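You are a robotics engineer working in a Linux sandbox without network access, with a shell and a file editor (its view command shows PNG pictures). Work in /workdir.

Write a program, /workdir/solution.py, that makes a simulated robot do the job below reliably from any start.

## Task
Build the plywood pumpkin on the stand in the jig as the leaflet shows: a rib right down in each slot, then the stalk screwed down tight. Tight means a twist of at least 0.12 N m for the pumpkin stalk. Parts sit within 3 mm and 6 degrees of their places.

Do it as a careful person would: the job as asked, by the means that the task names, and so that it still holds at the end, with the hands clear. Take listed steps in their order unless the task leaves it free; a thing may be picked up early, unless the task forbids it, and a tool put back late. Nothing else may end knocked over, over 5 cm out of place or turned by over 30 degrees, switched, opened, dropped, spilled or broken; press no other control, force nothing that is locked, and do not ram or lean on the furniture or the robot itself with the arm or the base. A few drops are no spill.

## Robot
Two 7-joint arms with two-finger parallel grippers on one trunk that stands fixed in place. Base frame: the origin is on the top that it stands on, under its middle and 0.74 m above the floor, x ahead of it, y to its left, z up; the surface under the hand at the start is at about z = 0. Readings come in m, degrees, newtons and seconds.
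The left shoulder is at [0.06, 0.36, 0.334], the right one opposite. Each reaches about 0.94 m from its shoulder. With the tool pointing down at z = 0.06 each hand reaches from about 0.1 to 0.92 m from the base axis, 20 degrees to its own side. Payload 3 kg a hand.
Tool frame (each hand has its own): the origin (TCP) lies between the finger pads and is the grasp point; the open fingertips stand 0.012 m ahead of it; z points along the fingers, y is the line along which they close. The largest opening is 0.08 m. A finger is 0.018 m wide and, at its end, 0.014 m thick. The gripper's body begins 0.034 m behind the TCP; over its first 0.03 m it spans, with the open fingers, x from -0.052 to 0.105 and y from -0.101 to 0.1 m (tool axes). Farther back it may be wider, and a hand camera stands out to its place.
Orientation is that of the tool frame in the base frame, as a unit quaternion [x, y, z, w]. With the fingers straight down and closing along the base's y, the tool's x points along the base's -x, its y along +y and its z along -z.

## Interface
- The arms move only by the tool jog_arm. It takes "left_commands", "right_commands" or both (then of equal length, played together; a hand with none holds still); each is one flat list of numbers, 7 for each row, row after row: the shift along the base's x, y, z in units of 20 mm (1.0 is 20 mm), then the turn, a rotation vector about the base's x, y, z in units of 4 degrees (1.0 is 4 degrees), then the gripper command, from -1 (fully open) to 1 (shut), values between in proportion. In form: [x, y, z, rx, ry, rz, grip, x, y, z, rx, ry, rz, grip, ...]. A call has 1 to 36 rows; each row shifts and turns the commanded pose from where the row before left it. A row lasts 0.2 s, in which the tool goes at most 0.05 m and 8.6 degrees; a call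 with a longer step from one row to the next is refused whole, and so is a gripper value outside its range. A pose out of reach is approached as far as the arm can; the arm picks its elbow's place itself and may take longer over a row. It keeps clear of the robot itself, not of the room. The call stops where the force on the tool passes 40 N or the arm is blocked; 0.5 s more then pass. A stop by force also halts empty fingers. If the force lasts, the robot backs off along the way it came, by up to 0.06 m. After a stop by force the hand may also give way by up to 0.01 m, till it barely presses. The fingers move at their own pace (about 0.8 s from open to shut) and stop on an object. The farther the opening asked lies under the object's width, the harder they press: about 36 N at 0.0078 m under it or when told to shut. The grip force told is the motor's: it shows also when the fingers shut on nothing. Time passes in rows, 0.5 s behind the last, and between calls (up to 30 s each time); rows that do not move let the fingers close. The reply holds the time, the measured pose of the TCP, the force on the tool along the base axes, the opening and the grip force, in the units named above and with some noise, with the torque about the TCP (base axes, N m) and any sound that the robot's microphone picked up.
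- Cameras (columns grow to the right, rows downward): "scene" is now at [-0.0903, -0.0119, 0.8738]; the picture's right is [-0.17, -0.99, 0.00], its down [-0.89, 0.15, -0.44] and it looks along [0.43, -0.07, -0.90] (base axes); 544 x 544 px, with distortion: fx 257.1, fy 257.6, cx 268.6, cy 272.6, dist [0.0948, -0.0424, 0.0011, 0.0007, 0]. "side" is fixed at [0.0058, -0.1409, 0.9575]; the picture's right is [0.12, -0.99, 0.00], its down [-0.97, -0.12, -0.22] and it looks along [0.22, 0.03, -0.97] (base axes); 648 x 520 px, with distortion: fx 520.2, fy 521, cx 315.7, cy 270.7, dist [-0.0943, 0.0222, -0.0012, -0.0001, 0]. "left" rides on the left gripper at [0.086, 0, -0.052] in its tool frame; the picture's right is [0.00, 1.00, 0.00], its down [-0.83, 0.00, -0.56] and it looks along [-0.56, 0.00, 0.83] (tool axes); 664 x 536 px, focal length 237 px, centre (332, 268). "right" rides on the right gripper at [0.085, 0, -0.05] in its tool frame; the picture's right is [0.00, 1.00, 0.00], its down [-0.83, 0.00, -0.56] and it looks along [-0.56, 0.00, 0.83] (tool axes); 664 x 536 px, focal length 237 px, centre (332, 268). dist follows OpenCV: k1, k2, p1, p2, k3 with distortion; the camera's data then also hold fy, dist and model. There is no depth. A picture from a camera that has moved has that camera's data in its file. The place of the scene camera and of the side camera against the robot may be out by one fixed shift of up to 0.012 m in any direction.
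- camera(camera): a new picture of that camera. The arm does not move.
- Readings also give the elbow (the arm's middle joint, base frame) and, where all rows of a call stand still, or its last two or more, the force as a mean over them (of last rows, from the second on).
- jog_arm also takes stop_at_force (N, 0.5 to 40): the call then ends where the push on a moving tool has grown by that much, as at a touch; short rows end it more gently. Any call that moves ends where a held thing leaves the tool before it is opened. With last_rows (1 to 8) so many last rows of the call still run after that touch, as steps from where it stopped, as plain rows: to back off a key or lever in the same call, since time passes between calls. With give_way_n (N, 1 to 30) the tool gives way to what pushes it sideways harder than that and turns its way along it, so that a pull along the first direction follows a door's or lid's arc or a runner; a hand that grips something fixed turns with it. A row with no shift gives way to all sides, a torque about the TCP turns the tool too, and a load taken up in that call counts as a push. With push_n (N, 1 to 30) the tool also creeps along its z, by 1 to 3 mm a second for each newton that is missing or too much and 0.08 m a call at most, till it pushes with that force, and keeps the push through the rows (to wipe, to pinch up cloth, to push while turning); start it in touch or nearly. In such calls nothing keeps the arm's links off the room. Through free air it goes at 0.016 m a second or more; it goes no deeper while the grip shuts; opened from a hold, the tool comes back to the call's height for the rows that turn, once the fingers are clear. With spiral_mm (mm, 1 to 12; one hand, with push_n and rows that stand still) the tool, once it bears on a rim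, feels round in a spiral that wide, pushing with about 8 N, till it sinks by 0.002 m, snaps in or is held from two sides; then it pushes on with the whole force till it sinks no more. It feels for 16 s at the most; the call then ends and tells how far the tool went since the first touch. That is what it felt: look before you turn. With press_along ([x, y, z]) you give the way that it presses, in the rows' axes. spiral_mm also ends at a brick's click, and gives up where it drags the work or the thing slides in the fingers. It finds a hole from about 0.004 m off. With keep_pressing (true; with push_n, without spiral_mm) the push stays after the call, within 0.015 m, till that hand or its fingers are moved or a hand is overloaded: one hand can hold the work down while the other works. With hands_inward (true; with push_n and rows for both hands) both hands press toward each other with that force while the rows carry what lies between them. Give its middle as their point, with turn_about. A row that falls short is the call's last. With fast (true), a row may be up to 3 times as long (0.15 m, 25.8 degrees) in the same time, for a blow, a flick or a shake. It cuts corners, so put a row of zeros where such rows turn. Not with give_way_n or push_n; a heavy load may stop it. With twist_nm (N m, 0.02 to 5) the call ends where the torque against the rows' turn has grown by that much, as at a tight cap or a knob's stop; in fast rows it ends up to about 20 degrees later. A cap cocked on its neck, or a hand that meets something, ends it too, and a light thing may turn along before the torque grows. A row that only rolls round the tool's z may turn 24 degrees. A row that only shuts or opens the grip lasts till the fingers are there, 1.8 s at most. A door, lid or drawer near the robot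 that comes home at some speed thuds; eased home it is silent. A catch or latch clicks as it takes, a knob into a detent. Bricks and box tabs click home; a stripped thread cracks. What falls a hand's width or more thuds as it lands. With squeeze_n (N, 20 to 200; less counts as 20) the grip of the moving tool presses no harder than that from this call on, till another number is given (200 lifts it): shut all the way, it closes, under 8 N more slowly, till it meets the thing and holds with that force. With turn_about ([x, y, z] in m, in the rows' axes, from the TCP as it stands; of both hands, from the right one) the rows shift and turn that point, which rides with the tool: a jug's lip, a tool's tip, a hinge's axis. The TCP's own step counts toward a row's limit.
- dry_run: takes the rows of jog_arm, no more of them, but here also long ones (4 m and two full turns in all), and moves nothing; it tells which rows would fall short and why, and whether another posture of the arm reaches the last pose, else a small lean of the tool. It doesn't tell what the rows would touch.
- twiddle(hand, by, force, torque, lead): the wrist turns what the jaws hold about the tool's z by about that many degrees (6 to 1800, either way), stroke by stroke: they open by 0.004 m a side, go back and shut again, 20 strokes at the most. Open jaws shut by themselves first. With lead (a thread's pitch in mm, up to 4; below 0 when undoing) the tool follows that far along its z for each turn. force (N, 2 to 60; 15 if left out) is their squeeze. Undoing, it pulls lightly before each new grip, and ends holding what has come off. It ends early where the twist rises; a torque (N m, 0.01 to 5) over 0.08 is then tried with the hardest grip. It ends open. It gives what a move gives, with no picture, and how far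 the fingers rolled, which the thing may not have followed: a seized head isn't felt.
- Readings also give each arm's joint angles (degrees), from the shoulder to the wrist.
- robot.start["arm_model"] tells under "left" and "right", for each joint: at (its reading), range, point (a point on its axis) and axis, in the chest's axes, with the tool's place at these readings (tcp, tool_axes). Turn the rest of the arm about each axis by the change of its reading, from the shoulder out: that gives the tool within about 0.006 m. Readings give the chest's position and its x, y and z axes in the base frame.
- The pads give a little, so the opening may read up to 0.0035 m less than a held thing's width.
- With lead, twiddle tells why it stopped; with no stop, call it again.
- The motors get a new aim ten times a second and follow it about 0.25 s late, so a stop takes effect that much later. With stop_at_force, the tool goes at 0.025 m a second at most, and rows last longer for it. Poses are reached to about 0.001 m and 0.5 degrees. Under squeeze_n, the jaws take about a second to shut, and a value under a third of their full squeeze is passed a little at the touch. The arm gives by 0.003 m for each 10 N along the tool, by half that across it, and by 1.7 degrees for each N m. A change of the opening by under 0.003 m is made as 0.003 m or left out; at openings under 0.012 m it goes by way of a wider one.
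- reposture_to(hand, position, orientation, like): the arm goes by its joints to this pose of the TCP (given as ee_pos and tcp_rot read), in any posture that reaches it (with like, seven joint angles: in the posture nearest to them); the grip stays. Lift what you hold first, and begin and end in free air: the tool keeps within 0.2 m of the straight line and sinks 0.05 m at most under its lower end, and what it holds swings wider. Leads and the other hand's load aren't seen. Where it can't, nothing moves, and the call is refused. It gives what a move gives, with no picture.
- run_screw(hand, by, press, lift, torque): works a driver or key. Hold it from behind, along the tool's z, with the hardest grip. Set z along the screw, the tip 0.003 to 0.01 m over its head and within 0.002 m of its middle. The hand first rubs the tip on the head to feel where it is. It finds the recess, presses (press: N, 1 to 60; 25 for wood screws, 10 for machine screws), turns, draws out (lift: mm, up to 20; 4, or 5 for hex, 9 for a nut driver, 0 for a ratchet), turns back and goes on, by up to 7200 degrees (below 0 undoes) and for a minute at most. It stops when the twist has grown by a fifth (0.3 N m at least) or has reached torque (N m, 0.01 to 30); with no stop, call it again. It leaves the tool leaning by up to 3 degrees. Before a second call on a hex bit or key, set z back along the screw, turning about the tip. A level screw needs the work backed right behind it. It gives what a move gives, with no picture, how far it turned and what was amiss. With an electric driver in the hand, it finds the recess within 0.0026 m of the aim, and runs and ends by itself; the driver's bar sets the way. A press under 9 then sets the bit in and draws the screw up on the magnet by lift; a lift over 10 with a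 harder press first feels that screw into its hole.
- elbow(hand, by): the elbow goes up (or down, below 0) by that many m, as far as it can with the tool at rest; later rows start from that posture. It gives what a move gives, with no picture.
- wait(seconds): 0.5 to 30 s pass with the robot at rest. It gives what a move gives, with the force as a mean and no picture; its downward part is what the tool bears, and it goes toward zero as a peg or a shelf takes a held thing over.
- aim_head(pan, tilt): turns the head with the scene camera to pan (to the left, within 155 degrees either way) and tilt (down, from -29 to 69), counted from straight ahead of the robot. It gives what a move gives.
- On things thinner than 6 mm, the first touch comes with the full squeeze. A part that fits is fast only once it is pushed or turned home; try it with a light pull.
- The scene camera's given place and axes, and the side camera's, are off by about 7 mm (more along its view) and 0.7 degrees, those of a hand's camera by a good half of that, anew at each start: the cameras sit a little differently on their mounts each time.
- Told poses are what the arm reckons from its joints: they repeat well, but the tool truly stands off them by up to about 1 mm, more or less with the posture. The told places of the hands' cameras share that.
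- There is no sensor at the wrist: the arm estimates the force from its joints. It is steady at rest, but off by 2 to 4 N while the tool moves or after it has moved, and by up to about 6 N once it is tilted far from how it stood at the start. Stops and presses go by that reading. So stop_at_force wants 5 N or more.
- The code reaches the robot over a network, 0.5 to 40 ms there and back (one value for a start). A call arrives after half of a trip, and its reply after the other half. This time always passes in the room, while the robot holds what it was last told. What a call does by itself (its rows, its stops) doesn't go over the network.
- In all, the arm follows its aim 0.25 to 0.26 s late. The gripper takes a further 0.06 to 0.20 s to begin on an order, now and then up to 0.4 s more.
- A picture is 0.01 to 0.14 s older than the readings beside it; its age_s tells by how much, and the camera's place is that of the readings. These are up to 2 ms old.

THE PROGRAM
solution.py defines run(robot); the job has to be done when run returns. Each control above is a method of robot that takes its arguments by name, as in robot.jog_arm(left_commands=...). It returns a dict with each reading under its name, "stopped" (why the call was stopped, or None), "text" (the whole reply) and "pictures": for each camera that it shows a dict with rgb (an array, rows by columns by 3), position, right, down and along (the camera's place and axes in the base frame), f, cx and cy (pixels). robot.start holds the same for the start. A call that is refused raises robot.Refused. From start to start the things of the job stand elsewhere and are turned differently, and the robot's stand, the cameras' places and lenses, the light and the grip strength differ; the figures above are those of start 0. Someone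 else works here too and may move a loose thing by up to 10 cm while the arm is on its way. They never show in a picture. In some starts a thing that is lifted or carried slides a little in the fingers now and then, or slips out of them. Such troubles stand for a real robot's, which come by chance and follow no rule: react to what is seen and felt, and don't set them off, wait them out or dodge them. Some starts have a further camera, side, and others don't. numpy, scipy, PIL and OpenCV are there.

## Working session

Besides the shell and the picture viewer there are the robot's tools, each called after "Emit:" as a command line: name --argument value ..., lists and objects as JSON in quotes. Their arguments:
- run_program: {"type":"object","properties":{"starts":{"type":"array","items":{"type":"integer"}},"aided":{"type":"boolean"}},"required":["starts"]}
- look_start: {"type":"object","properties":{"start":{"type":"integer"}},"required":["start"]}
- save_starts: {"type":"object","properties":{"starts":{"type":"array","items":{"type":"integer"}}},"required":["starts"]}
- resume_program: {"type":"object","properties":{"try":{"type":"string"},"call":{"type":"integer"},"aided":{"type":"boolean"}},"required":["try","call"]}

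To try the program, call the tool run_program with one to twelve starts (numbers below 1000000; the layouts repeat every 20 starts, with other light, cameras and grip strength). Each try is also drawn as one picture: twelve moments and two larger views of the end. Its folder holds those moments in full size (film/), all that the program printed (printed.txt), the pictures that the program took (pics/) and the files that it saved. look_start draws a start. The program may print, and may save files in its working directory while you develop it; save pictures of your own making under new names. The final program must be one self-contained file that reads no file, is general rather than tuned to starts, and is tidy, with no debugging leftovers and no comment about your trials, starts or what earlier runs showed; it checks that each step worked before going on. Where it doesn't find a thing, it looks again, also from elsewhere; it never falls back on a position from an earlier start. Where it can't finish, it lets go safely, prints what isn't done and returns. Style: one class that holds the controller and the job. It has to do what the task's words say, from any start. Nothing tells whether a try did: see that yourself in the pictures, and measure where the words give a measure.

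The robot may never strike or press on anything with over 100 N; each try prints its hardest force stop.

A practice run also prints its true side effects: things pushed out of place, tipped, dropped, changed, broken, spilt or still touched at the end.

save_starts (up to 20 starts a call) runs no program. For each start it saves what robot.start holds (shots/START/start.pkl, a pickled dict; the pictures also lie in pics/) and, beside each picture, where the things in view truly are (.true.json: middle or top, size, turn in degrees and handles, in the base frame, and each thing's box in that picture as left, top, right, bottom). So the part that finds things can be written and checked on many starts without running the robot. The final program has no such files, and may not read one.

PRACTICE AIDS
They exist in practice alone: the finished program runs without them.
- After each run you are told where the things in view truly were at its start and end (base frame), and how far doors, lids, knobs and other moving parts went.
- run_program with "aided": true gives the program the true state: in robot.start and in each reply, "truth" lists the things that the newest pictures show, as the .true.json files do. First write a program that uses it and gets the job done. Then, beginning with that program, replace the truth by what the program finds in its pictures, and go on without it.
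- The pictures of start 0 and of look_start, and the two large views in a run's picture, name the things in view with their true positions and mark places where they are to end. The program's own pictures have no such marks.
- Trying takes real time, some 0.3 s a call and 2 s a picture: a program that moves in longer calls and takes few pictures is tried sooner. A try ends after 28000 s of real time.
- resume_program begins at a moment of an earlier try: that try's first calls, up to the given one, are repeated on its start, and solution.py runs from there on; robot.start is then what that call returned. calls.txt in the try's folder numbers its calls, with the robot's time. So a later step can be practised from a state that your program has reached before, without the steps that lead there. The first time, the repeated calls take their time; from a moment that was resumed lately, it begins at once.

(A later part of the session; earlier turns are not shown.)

```bash
cd /workdir; ls; cat mk.sh; wc -l vis.py kin.py hold.py ctl.py
```

```text
armerr.pkl
ba.py
cov.py
cov0.pkl
cov1.pkl
cov2.py
cov3.py
cov4.py
ctl.py
d0.npy
dev.py
drop.py
e1.py
e2.py
e3.py
e4.py
e5.py
ed.py
ex1.py
ex2.py
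ex3.py
ex4.py
ex5.py
ex6.py
ex7.py
ex8.py
ex8b.py
ex9.py
foot.py
geo.py
hold.py
keep
kin.py
lib0.py
mk.sh
mkex8.py
old_ctl1.py
old_ctl2.py
old_vis2.py
pics
r1.py
refine.py
res.py
runs
shapes.py
shots
show.py
solution.py
start0
t1.py
t10.py
t11.py
t12.py
t13.py
t14.py
t15.py
t16.py
t17.py
t18.py
t19.py
t2.py
t20.py
t21.py
t22.py
t23.py
t24.py
t25.py
t26.py
t27.py
t28.py
t29.py
t3.py
t30.py
t31.py
t32.py
t33.py
t34.py
t35.py
t36.py
t37.py
t38.py
t39.py
t4.py
t40.py
t41.py
t42.py
t43.py
t5.py
t6.py
t7.py
t8.py
t9.py
th.npy
tq.sh
tr.sh
tr2.sh
v
vis.py
why.py
x.py
#!/bin/sh
# mk.sh dev [extra.py] | final
cd /workdir
if [ "$1" = final ]; then cat vis.py kin.py hold.py ctl.py | grep -v '# DEV$' > solution.py; else cat vis.py kin.py hold.py ctl.py $2 foot.py > solution.py; fi
python -c "import solution" && wc -l solution.py
   774 vis.py
    79 kin.py
   137 hold.py
  1135 ctl.py
  2125 total
```

```bash
cd /workdir; sed -n 1,420p ctl.py
```

```text
# ---------------------------------------------------------------- the job

LOOKOUTS = [((0.30, -0.05, 0.36), -45), ((0.28, -0.15, 0.33), 10), ((0.36, 0.10, 0.36), -85),
            ((0.40, -0.20, 0.36), -170), ((0.38, 0.22, 0.36), 0), ((0.50, 0.00, 0.40), -90)]
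CLEAR_HEIGHT = 0.185
APPROACH = 0.055
HOVER = 0.045
OUTBOARD = pose_of([0.02, 0, 0])  # a rib's foot passes the hub only this far out from its slot
LEAD_IN = 0.0116
# Rounds of tries at a slot, in mm: the tenon outward, the tongue outward, and both sideways.
PECKS = ([(0, 0, 0), (0, 0, 0), (-0.3, -0.3, 0.4), (-0.3, -0.3, -0.4)],
         [(0, 0, 0), (0.6, 0.8, 0), (0, 0.3, 0.9), (0, 0.3, -0.9), (-0.8, 0, 0)],
         [(1.5, 1.6, 0), (0, 1.6, 0), (3, 2, 0), (-1.6, 1.2, 0), (-3, 1, 0)])
TOUCHING = -0.0015
BRUSH = 0.02  # how far a hand may push the light leaflet back to get at a dropped part
TIGHT_NM = 0.2


class PumpkinBuilder:
    """Works with one arm at a time, led by that arm's hand camera; the other arm waits out of the way."""

    def __init__(self, robot):
        self.robot, self.state = robot, robot.start
        self.arms = [make_arm(robot.start, name) for name in ('left', 'right')]
        for arm in self.arms:
            arm.aim = self.tool(arm)
        self.columns = [arm.shoulder for arm in self.arms] + [np.array(robot.start['chest position'])]
        self.heights, self.room_ahead = np.full(ROOM.shape[:2], UNSEEN, np.float32), 0.63
        self.stand, self.stalk, self.leaflet, self.leaflet_limit, self.fixtures = None, None, None, None, []
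        self.racked, self.loose, self.seated = [], [], {}
        self.last_place, self.tried, self.spots_used = None, [], []
        self.tight = False

    # ---- moving

    def call(self, name, aim=None, **arguments):
        """Works a control. The hand scatters round its aim, so the aim is kept for as long as readings bear it out."""
        self.state = getattr(self.robot, name)(**arguments)
        self.arm.aim = self.tool()
        if aim is not None and not self.state['stopped']:
            miss = offset(aim, self.tool())
            if np.linalg.norm(miss[:3]) < 1.6 * MM and np.linalg.norm(miss[3:]) < 0.7 * DEG:
                self.arm.aim = nudged(aim, 0.2 * miss)
        return self.state['stopped']

    def reading(self, name):
        return self.state[f'{self.arm.name}_{name}']

    def tool(self, arm=None):
        name = (arm or self.arm).name
        return pose_of(self.state[name + '_ee_pos'], Rotation.from_quat(self.state[name + '_tcp_rot']).as_matrix())

    def holding(self):
        return self.arm.held is not None and self.reading('gripper_width') > 0.004

    def other_arm(self):
        return self.arms[self.arm is self.arms[0]]

    def path(self, goals, step, step_degrees):
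        poses = [self.arm.aim]
        for goal in goals:
            poses += way(poses[-1], goal, step, step_degrees)
        return poses

    def commands(self, poses):
        """The rows that lead from each of the poses to the next."""
        rows = [[*((b - a)[:3, 3] / 0.02), *(Rotation.from_matrix(b[:3, :3] @ a[:3, :3].T).as_rotvec() / DEG / 4),
                 1 - self.arm.opening / 0.04] for a, b in zip(poses, poses[1:])]
        return {self.arm.name + '_commands': np.ravel(rows).round(5).tolist()}

    def is_at(self, goal):
        miss = offset(goal, self.tool())
        return np.linalg.norm(miss[:3]) < 0.004 and np.linalg.norm(miss[3:]) < 2.5 * DEG

    def move(self, *goals, step=0.03, step_degrees=7, **options):
        """Goes through the goals in straight lines. Tells whether the hand arrived."""
        poses = self.path(goals, step, step_degrees)
        for first in range(0, len(poses) - 1, 36):
            part = poses[first:first + 37]
            if self.call('jog_arm', part[-1], **self.commands(part), **options):
                break
        return self.is_at(goals[-1])

    def feel(self, *goals, force, step=0.005):
        """Goes slowly, and stops at a touch."""
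        return self.move(*goals, step=step, step_degrees=3, stop_at_force=force)

    def jaws(self, opening):
        self.arm.opening = opening
        if opening:
            self.arm.held = None
        self.move(self.arm.aim)

    def dry_run(self, goals, step=0.1, step_degrees=40):
        try:
            return self.robot.dry_run(**self.commands(self.path(goals, step, step_degrees)))['text']
        except self.robot.Refused:
            return ''

    def in_reach(self, goals):
        return 'every row is in reach' in self.dry_run(goals)

    def can_get_to(self, pose):
        verdict = self.dry_run([pose], 4, 360)
        return 'every row is in reach' in verdict or 'another posture' in verdict

    def load_points(self, arm=None):
        """Points on what the hand holds, in the tool's axes."""
        arm = arm or self.arm
        return apply(arm.held, arm.rim) if arm.held is not None else np.zeros((0, 3))

    def bulk(self, arm=None):
        """Points on the hand and on its load, in the tool's axes."""
        return np.vstack([hand_points(0.08), self.load_points(arm)])

    def lifted(self, pose, height=CLEAR_HEIGHT):
        """The pose, raised if need be till the hand and its load are wholly above that height."""
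        lowest = apply(pose, self.bulk())[:, 2].min()
        return raised(pose, max(0.0, height - lowest))

    def rise(self, height=CLEAR_HEIGHT):
        """Goes straight up, but also forward if the elbow would else swing out to the side or the trunk is near."""
        goal = self.lifted(self.tool(), height)
        if self.is_at(goal):
            return True
        goals = np.array([shifted(goal, [ahead, 0, 0]) for ahead in np.arange(0, 0.2, 0.03)])
        gaps = np.minimum(elbow_gap(self.arm, solve_arm(self.arm, goals, self.reading('joint angles')[2:3])[0][:, 0]),
                          self.room_ahead - apply_each(goals, self.bulk())[..., 0].max(1))
        top, clear = goals[gaps.clip(None, 0).argmax()], self.lifted(self.tool(), 0.135)
        twisted = abs(self.reading('joint angles')[4]) > 80  # straight moves would then swing the elbow out
        if twisted and self.move(clear) and self.in_reach([top]):
            note('TWISTED')  # DEV
            if self.reposture(np.array(self.reading('joint angles')), top):
                return True
        if self.move(max(way(self.tool(), goal, 0.06, 90)[0], clear, key=lambda pose: pose[2, 3]), top):
            return True
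        return 'out of reach' in self.state['text'] and goal[0, 3] < 0.25 and self.move(goals[4])

    def swing_is_free(self, *stops):
        """Whether the arm, turning its joints evenly from each posture to the next, keeps clear of everything."""
        postures = np.vstack([np.linspace(start, end, 20) for start, end in zip(stops, stops[1:])])
        space, other = self.space(), self.other_arm()
        hands = apply_each(arm_frames(self.arm, postures)[2], self.bulk()[::2])
        beside = cKDTree(apply(self.tool(other), self.bulk(other))).query(hands, distance_upper_bound=0.03)[0]
        gaps = np.array([elbow_gap(self.arm, postures),
                         self.arm.elbow_room - (self.arm.side * hands[..., 1]).max(1),
                         self.room_ahead - hands[..., 0].max(1),
                         (hands[..., 2] - np.minimum(height_at(space.heights, hands), TALLEST)).min(1) - 0.015,
                         clearance(hands, space.things) - 0.015,
                         beside.min(1) - 0.02])
        return (gaps.min(1) > gaps[:, [0, -1]].min(1).clip(None, 0) - 0.002).all()

    def route(self, start, end):
        """The postures on a free way to the end: straight, or with the upper arm drawn back. None if there is none."""
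        detours = [[(start + end) / 2 - [0, back, 0, 0, 0, 0, 0], end] for back in (10, 20, 30)]
        return next((stops for stops in [[end], *detours] if self.swing_is_free(start, *stops)), None)

    def reposture(self, posture, pose=None):
        """Goes by the joints to the posture, or to a pose in the posture nearest to it. Tells whether it did."""
        pose = arm_frames(self.arm, posture[None])[2][0] if pose is None else pose
        try:
            self.arm.blocked = bool(self.call('reposture_to', pose, hand=self.arm.name, like=posture.tolist(),
                                              position=pose[:3, 3].tolist(),
                                              orientation=Rotation.from_matrix(pose[:3, :3]).as_quat().tolist()))
        except self.robot.Refused:
            return False
        return self.is_at(pose) and not self.arm.blocked

    def turn_joints(self, posture, pose=None):
        """Goes by the joints at one go; in stages if the upper arm has too far to unwind for that."""
        stages = np.linspace(self.reading('joint angles'), posture, 5)
        if self.reposture(posture, pose):
            return True
        wound = abs(stages[0, 2] - posture[2]) > 60 and not self.arm.blocked
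        wound and note('STAGES')  # DEV
        return wound and all(self.reposture(stage) for stage in stages[1:-1]) and self.reposture(posture, pose)

    def swing(self, posture, pose=None):
        """Goes by the joints to the pose, in that posture; by way of the rest if there is no straighter way."""
        for stops in ([posture], [REST, posture]):
            stops = [np.array(self.reading('joint angles')), *stops]
            routes = [self.route(start, end) for start, end in zip(stops, stops[1:])]
            (len(stops) > 2 or routes[0] is None or len(routes[0]) > 1) and note('via', [r and len(r) for r in routes], stops[0].round(), posture.round())  # DEV
            if all(routes):
                if all(map(self.turn_joints, sum(routes, [])[:-1])) and self.turn_joints(posture, pose):
                    return True
                if self.arm.blocked:
                    break
        return False

    def overhead(self, goal, height):
        """A pose over everything with a free, straight way down to the goal. None if the arm gets to none."""
        for ahead in (0, 0.06, 0.12):
            above = shifted(self.lifted(goal, height), [ahead, 0, 0])
            descent = apply_each(np.array(way(above, goal, 0.01, 90)), self.bulk())
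            if (not ahead or self.gap(np.vstack(descent), self.space()) > 0) and self.can_get_to(above):
                return above
        return None

    def travel(self, *goals):
        """Goes over everything to the first goal, in a posture from which the arm can go on through the others."""
        loaded, self.arm.blocked, swung = self.holding(), False, False
        for height in (CLEAR_HEIGHT, TALLEST + 0.02) if self.can_get_to(goals[-1]) else ():
            above = None if swung else self.overhead(goals[0], height)
            if above is None:
                break
            postures, strain = solve_arm(self.arm, np.array([above, *goals]))
            strain = strain.max(0)
            for index in np.argsort(strain)[:min(3, np.isfinite(strain).sum())]:
                if self.arm.blocked or not self.rise(height) or self.holding() != loaded:
                    return False
                if self.swing(postures[0, index], above):
                    if self.in_reach(goals):
                        return self.is_at(goals[0]) or self.move(goals[0])
                    swung = True
        return False

    def rest(self):
        """Takes the hand high up to the arm's own side."""
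        pose = arm_frames(self.arm, REST[None])[2][0]
        if not (self.is_at(pose) or any(self.rise(height) and self.swing(REST) for height in (CLEAR_HEIGHT, 0.35))):
            note('RESTJOG')  # DEV
            self.move(pose_of(pose[:3, 3] * [1.1, 0.85, 0.7], self.tool()[:3, :3]))
            self.swing(REST)

    def use(self, arm):
        """Sends the working arm to its rest if the other one is wanted."""
        if arm is not self.arm:
            self.rest()
            self.arm = arm

    # ---- planning

    def things(self, but=None):
        parts = [self.stand, self.stalk, self.leaflet, *self.racked, *self.loose, *self.seated.values(), *self.fixtures]
        return [thing for thing in parts if thing is not None and thing is not but]

    def space(self, but=None):
        """What is in the way: the things of known shape, and a map of heights for all else."""
        return Record(things=self.things(but), heights=fenced(self.heights, self.things(), self.columns))

    @staticmethod
    def gap(points, space):
        """The least room round the points; below TOUCHING they would meet something."""
        above = (points[:, 2] - height_at(space.heights, points)).min()
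        return above if above < TOUCHING else clearance(points, space.things, 0.005)

    def costs(self, arm, poses, points, space, approach=0.0):
        """How hard each pose is for an arm whose hand takes up the points, and the way to it; inf if impossible."""
        poses = np.array(poses)
        hands = apply_each(poses, points[::2])
        from_robot = np.min([np.linalg.norm(hands[..., :2] - column[:2], axis=2).min(1) for column in self.columns], 0)
        costs = (0.105 - from_robot).clip(0) / 0.002 + (lean_of(poses) - 35).clip(0) / 5
        costs[(from_robot < 0.06) | ((hands[..., 2] - height_at(space.heights, hands)).min(1) < TOUCHING)] = np.inf
        possible = np.flatnonzero(np.isfinite(costs))
        if not len(possible):
            return costs
        postures, strain = solve_arm(arm, poses[possible])
        if elbow_gap(arm, REST) < 0.1:
            strain[elbow_gap(arm, solve_arm(arm, np.array([self.lifted(pose) for pose in poses[possible]]))[0]) < 0] = np.inf
        costs[possible] += strain.min(1)
        soft = [thing for thing in space.things if thing is self.leaflet]
        firm = Record(things=[self.leaflet_limit if thing is self.leaflet else thing for thing in space.things],
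                      heights=space.heights)
        for index, links in zip(possible, link_points(arm, postures[np.arange(len(possible)), strain.argmin(1)])):
            taken = np.vstack([links, apply(poses[index], points)])
            gap = self.gap(taken, firm) if costs[index] < np.inf else -1
            if gap > TOUCHING and approach:
                entry = backed(poses[index], approach)
                steps = np.array([backed(poses[index], approach / 2), entry, raised(entry, 0.04), raised(entry, 0.09)])
                taken = np.vstack([taken, *apply_each(steps, points)])
                gap = self.gap(taken, firm)
            brushing = (0.003 - clearance(taken, soft)).clip(0) / 0.0008 if gap > TOUCHING else np.inf
            costs[index] += max(0, 0.003 - gap) / 0.002 + brushing
        return costs

    def hold_costs(self, arm, pose, holds, space):
        """How hard it is for the arm to take, or let go of, a part at that pose by each of the holds."""
        costs, tools = np.full(len(holds), np.inf), pose @ np.array([hold.pose for hold in holds])
        for opening in OPENINGS:
            chosen = np.flatnonzero((lean_of(tools) < 62) & [hold.opening == opening for hold in holds])
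            if len(chosen):
                costs[chosen] = self.costs(arm, tools[chosen], hand_points(opening), space, APPROACH)
        return costs

    def slot_pose(self, slot):
        return self.stand.pose @ spin(slot)

    def empty_slots(self):
        """In an order that leaves low, free ways to the later ones."""
        first = min(SLOT_HEADINGS, key=lambda slot: abs(wrap(heading(self.slot_pose(slot)[:, 0]) - 30)))
        return [int(slot) for slot in (first + np.array([0, 60, 120, -60, -120, -180])) % 360 if slot not in self.seated]

    def slot_costs(self, arm, holds, but=None):
        """For each empty slot that no stray part lies across, how hard it is to put a rib in by each of the holds."""
        space, strays, costs = self.space(but), [part for part in [*self.loose, self.stalk] if part and part is not but], {}
        for slot in self.empty_slots():
            goal = self.slot_pose(slot)
            if min(clearance(apply(raised(goal, up), RIB_RIM), strays) for up in (0, 0.02)) > 0.002:
                route = [raised(goal, CLEAR_HEIGHT) @ OUTBOARD, raised(goal, HOVER) @ OUTBOARD, goal]
                strain = solve_arm(arm, np.array([pose @ hold.pose for pose in route for hold in holds]))[1]
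                awkward = np.isinf(strain.reshape(len(route), len(holds), -1).max(0).min(1))
                costs[slot] = self.hold_costs(arm, goal, holds, space) + 40 * awkward
        return costs

    # ---- looking

    def look(self):
        """A view of the hand's camera. The hand's pose in it comes from the picture's own, finer data."""
        arm = self.arm
        picture = self.robot.camera(camera=arm.name)['pictures'][arm.name]
        if arm.white is None:
            arm.white, arm.eye = white_of(picture), inverse(self.tool()) @ place_of(picture)
        arm.sightings.append((self.tool(), place_of(picture)))
        told = shifted(place_of(picture), -arm.skew)
        view = make_view(picture, arm, told, told @ inverse(arm.eye), self.reading('gripper_width'))
        carve(self.heights, view)
        return view

    def learn_eye(self, views):
        """Splits the camera's told place into its place on the hand and a fixed shift of the told place."""
        arm = self.arm
        slopes = np.vstack([np.c_[tool[:3, :3], np.eye(3)[:, :2]] for tool, _ in arm.sightings])
        gaps = np.concatenate([(told - tool)[:3, 3] for tool, told in arm.sightings])
        solution = np.linalg.lstsq(slopes, gaps, rcond=None)[0]
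        axes = Rotation.from_matrix([tool[:3, :3].T @ told[:3, :3] for tool, told in arm.sightings]).mean()
        skew = np.r_[solution[3:], 0]
        for view in views:
            view.told = shifted(view.told, arm.skew - skew)
        arm.eye, arm.skew = pose_of(solution[:3], axes.as_matrix()), skew

    def look_from(self, poses):
        """A view from each of the poses that the hand gets to."""
        return [self.look() for pose in poses if self.travel(pose)]

    def look_round(self, point, height, back, count, arms=None):
        """Views of a point from several sides, by the working arm unless the other gets round it much better."""
        yaws, space = np.arange(0, 360, 15), self.space()
        poses = [hand_pose([*point[:2], height] - turn(UP, yaw) @ [back, 0, 0], yaw) for yaw in yaws]
        rings = [(arm, self.costs(arm, poses, hand_points(0.08), space) < 5) for arm in arms or self.arms]
        arm, usable = max(rings, key=lambda ring: ring[1].sum() * (2 if ring[0] is self.arm else 1))
        self.use(arm)
        chosen = list(np.flatnonzero(usable))
        while len(chosen) > count:
            gaps = (np.roll(yaws[chosen], -1) - np.roll(yaws[chosen], 1)) % 360
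            del chosen[gaps.argmin()]
        return self.look_from(poses[index] for index in chosen)

    def see_stand(self, views, also):
        stand = make_thing(STAND, self.stand.pose, [1.5, 1.5, 0.4], [0.08, 0.08, 0.8])
        fit(views, [stand], [*self.things(but=self.stand), *also])
        note('stand', pm(offset(self.stand.pose, stand.pose)), round(stand.match, 2), round(stand.seen))  # DEV
        return stand

    def follow_stand(self, views, also=()):
        """Brings the stand, which has some play in its jig, and the ribs in it up to date."""
        stand = self.see_stand(views, also)
        if stand.match > 0.5:
            for rib in self.seated.values():
                rib.pose = stand.pose @ inverse(self.stand.pose) @ rib.pose
            self.stand = stand
        return stand.match > 0.5

    def follow_leaflet(self, views):
        """Brings the leaflet, which slides at a touch, up to date."""
        if self.leaflet:
            leaflet = make_thing(LEAFLET, self.leaflet.pose, [8, 8, 0.3], [0.1, 0.1, 3])
            fit(views, [leaflet], self.things(but=self.leaflet), reaches=(12, 8, 6, 4, 3, 2))
            note('leaflet', pm(offset(self.leaflet.pose, leaflet.pose)), round(leaflet.match, 2))  # DEV
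            if leaflet.match > 0.55:
                self.leaflet = leaflet

    # ---- getting ready

    def survey(self):
        """Finds the stand, learns from several views of it how each hand's camera sits, and finds the parts."""
        for self.arm in self.arms:
            self.rise(0.35)
        self.use(self.arms[0])
        for position, yaw in LOOKOUTS:
            views = self.look_from([hand_pose(position, yaw)])
            first = find_stand(views[0], position, 0.4) if views else None
            if first and self.calibrate(views, first):
                break
        else:
            raise RuntimeError('the stand was not found')
        self.take_stock(views)
        self.use(self.arms[1])
        if not any(self.calibrate([], self.stand) for _ in range(2)):
            raise RuntimeError('the second hand did not see the stand')
        note('survey', pm(self.arm.mount), pp(self.stand.pose), round(self.stand.match, 2))  # DEV

    def take_stock(self, views):
        middle = self.last_place = self.stand.pose[:3, 3]
        self.racked = find_standing_ribs(views, middle, 0.36, [self.stand])
        fit(views, self.things(), reaches=(2, 2), calibrate=True)
        self.fixtures = [Record(shape=RACK, pose=rib.pose) for rib in self.racked]
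        self.fixtures.append(Record(shape=JIG, pose=self.stand.pose))
        self.room_ahead = max(self.room_ahead, table_depth(self.heights) - 0.01)
        for arm in self.arms:
            arm.elbow_room = max(arm.elbow_room, table_width(self.heights, arm.side) - 0.05)
        self.leaflet = find_leaflet(views, middle, self.things())
        self.leaflet_limit = self.leaflet and Record(shape=LEAFLET, pose=self.leaflet.pose @ pose_of([BRUSH, 0, 0]))
        self.stalk = find_stalk(views, middle, 0.45, self.things())
        note('survey', len(views), pm(self.arm.mount), pp(self.stand.pose), [round(t.match, 2) for t in [self.stand, *self.racked]], self.stalk and pp(self.stalk.pose), self.leaflet and (pp(self.leaflet.pose), round(self.leaflet.match, 2)), [round(a.elbow_room, 2) for a in self.arms])  # DEV

    def calibrate(self, views, first):
        """Looks at the stand from all sides, far and near, and fits the stand and the camera's mount together."""
        middle = first.pose[:3, 3] * [1, 1, 0]
        level = pose_of(middle, turn(UP, heading(first.pose[:, 0])))
        self.stand = make_thing(STAND, level, [20, 20, 0.05], [0.05, 0.05, 5])
        views += self.look_round(middle, 0.36, 0.15, 2 + 3 * len(views), [self.arm])
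        views += self.look_round(middle, 0.2, 0.025, 4, [self.arm])
        found = [(view, find_stand(view, middle, 0.12)) for view in views]
        found = [(view, stand) for view, stand in found if stand]
        if len(found) < 4:
            return False
```

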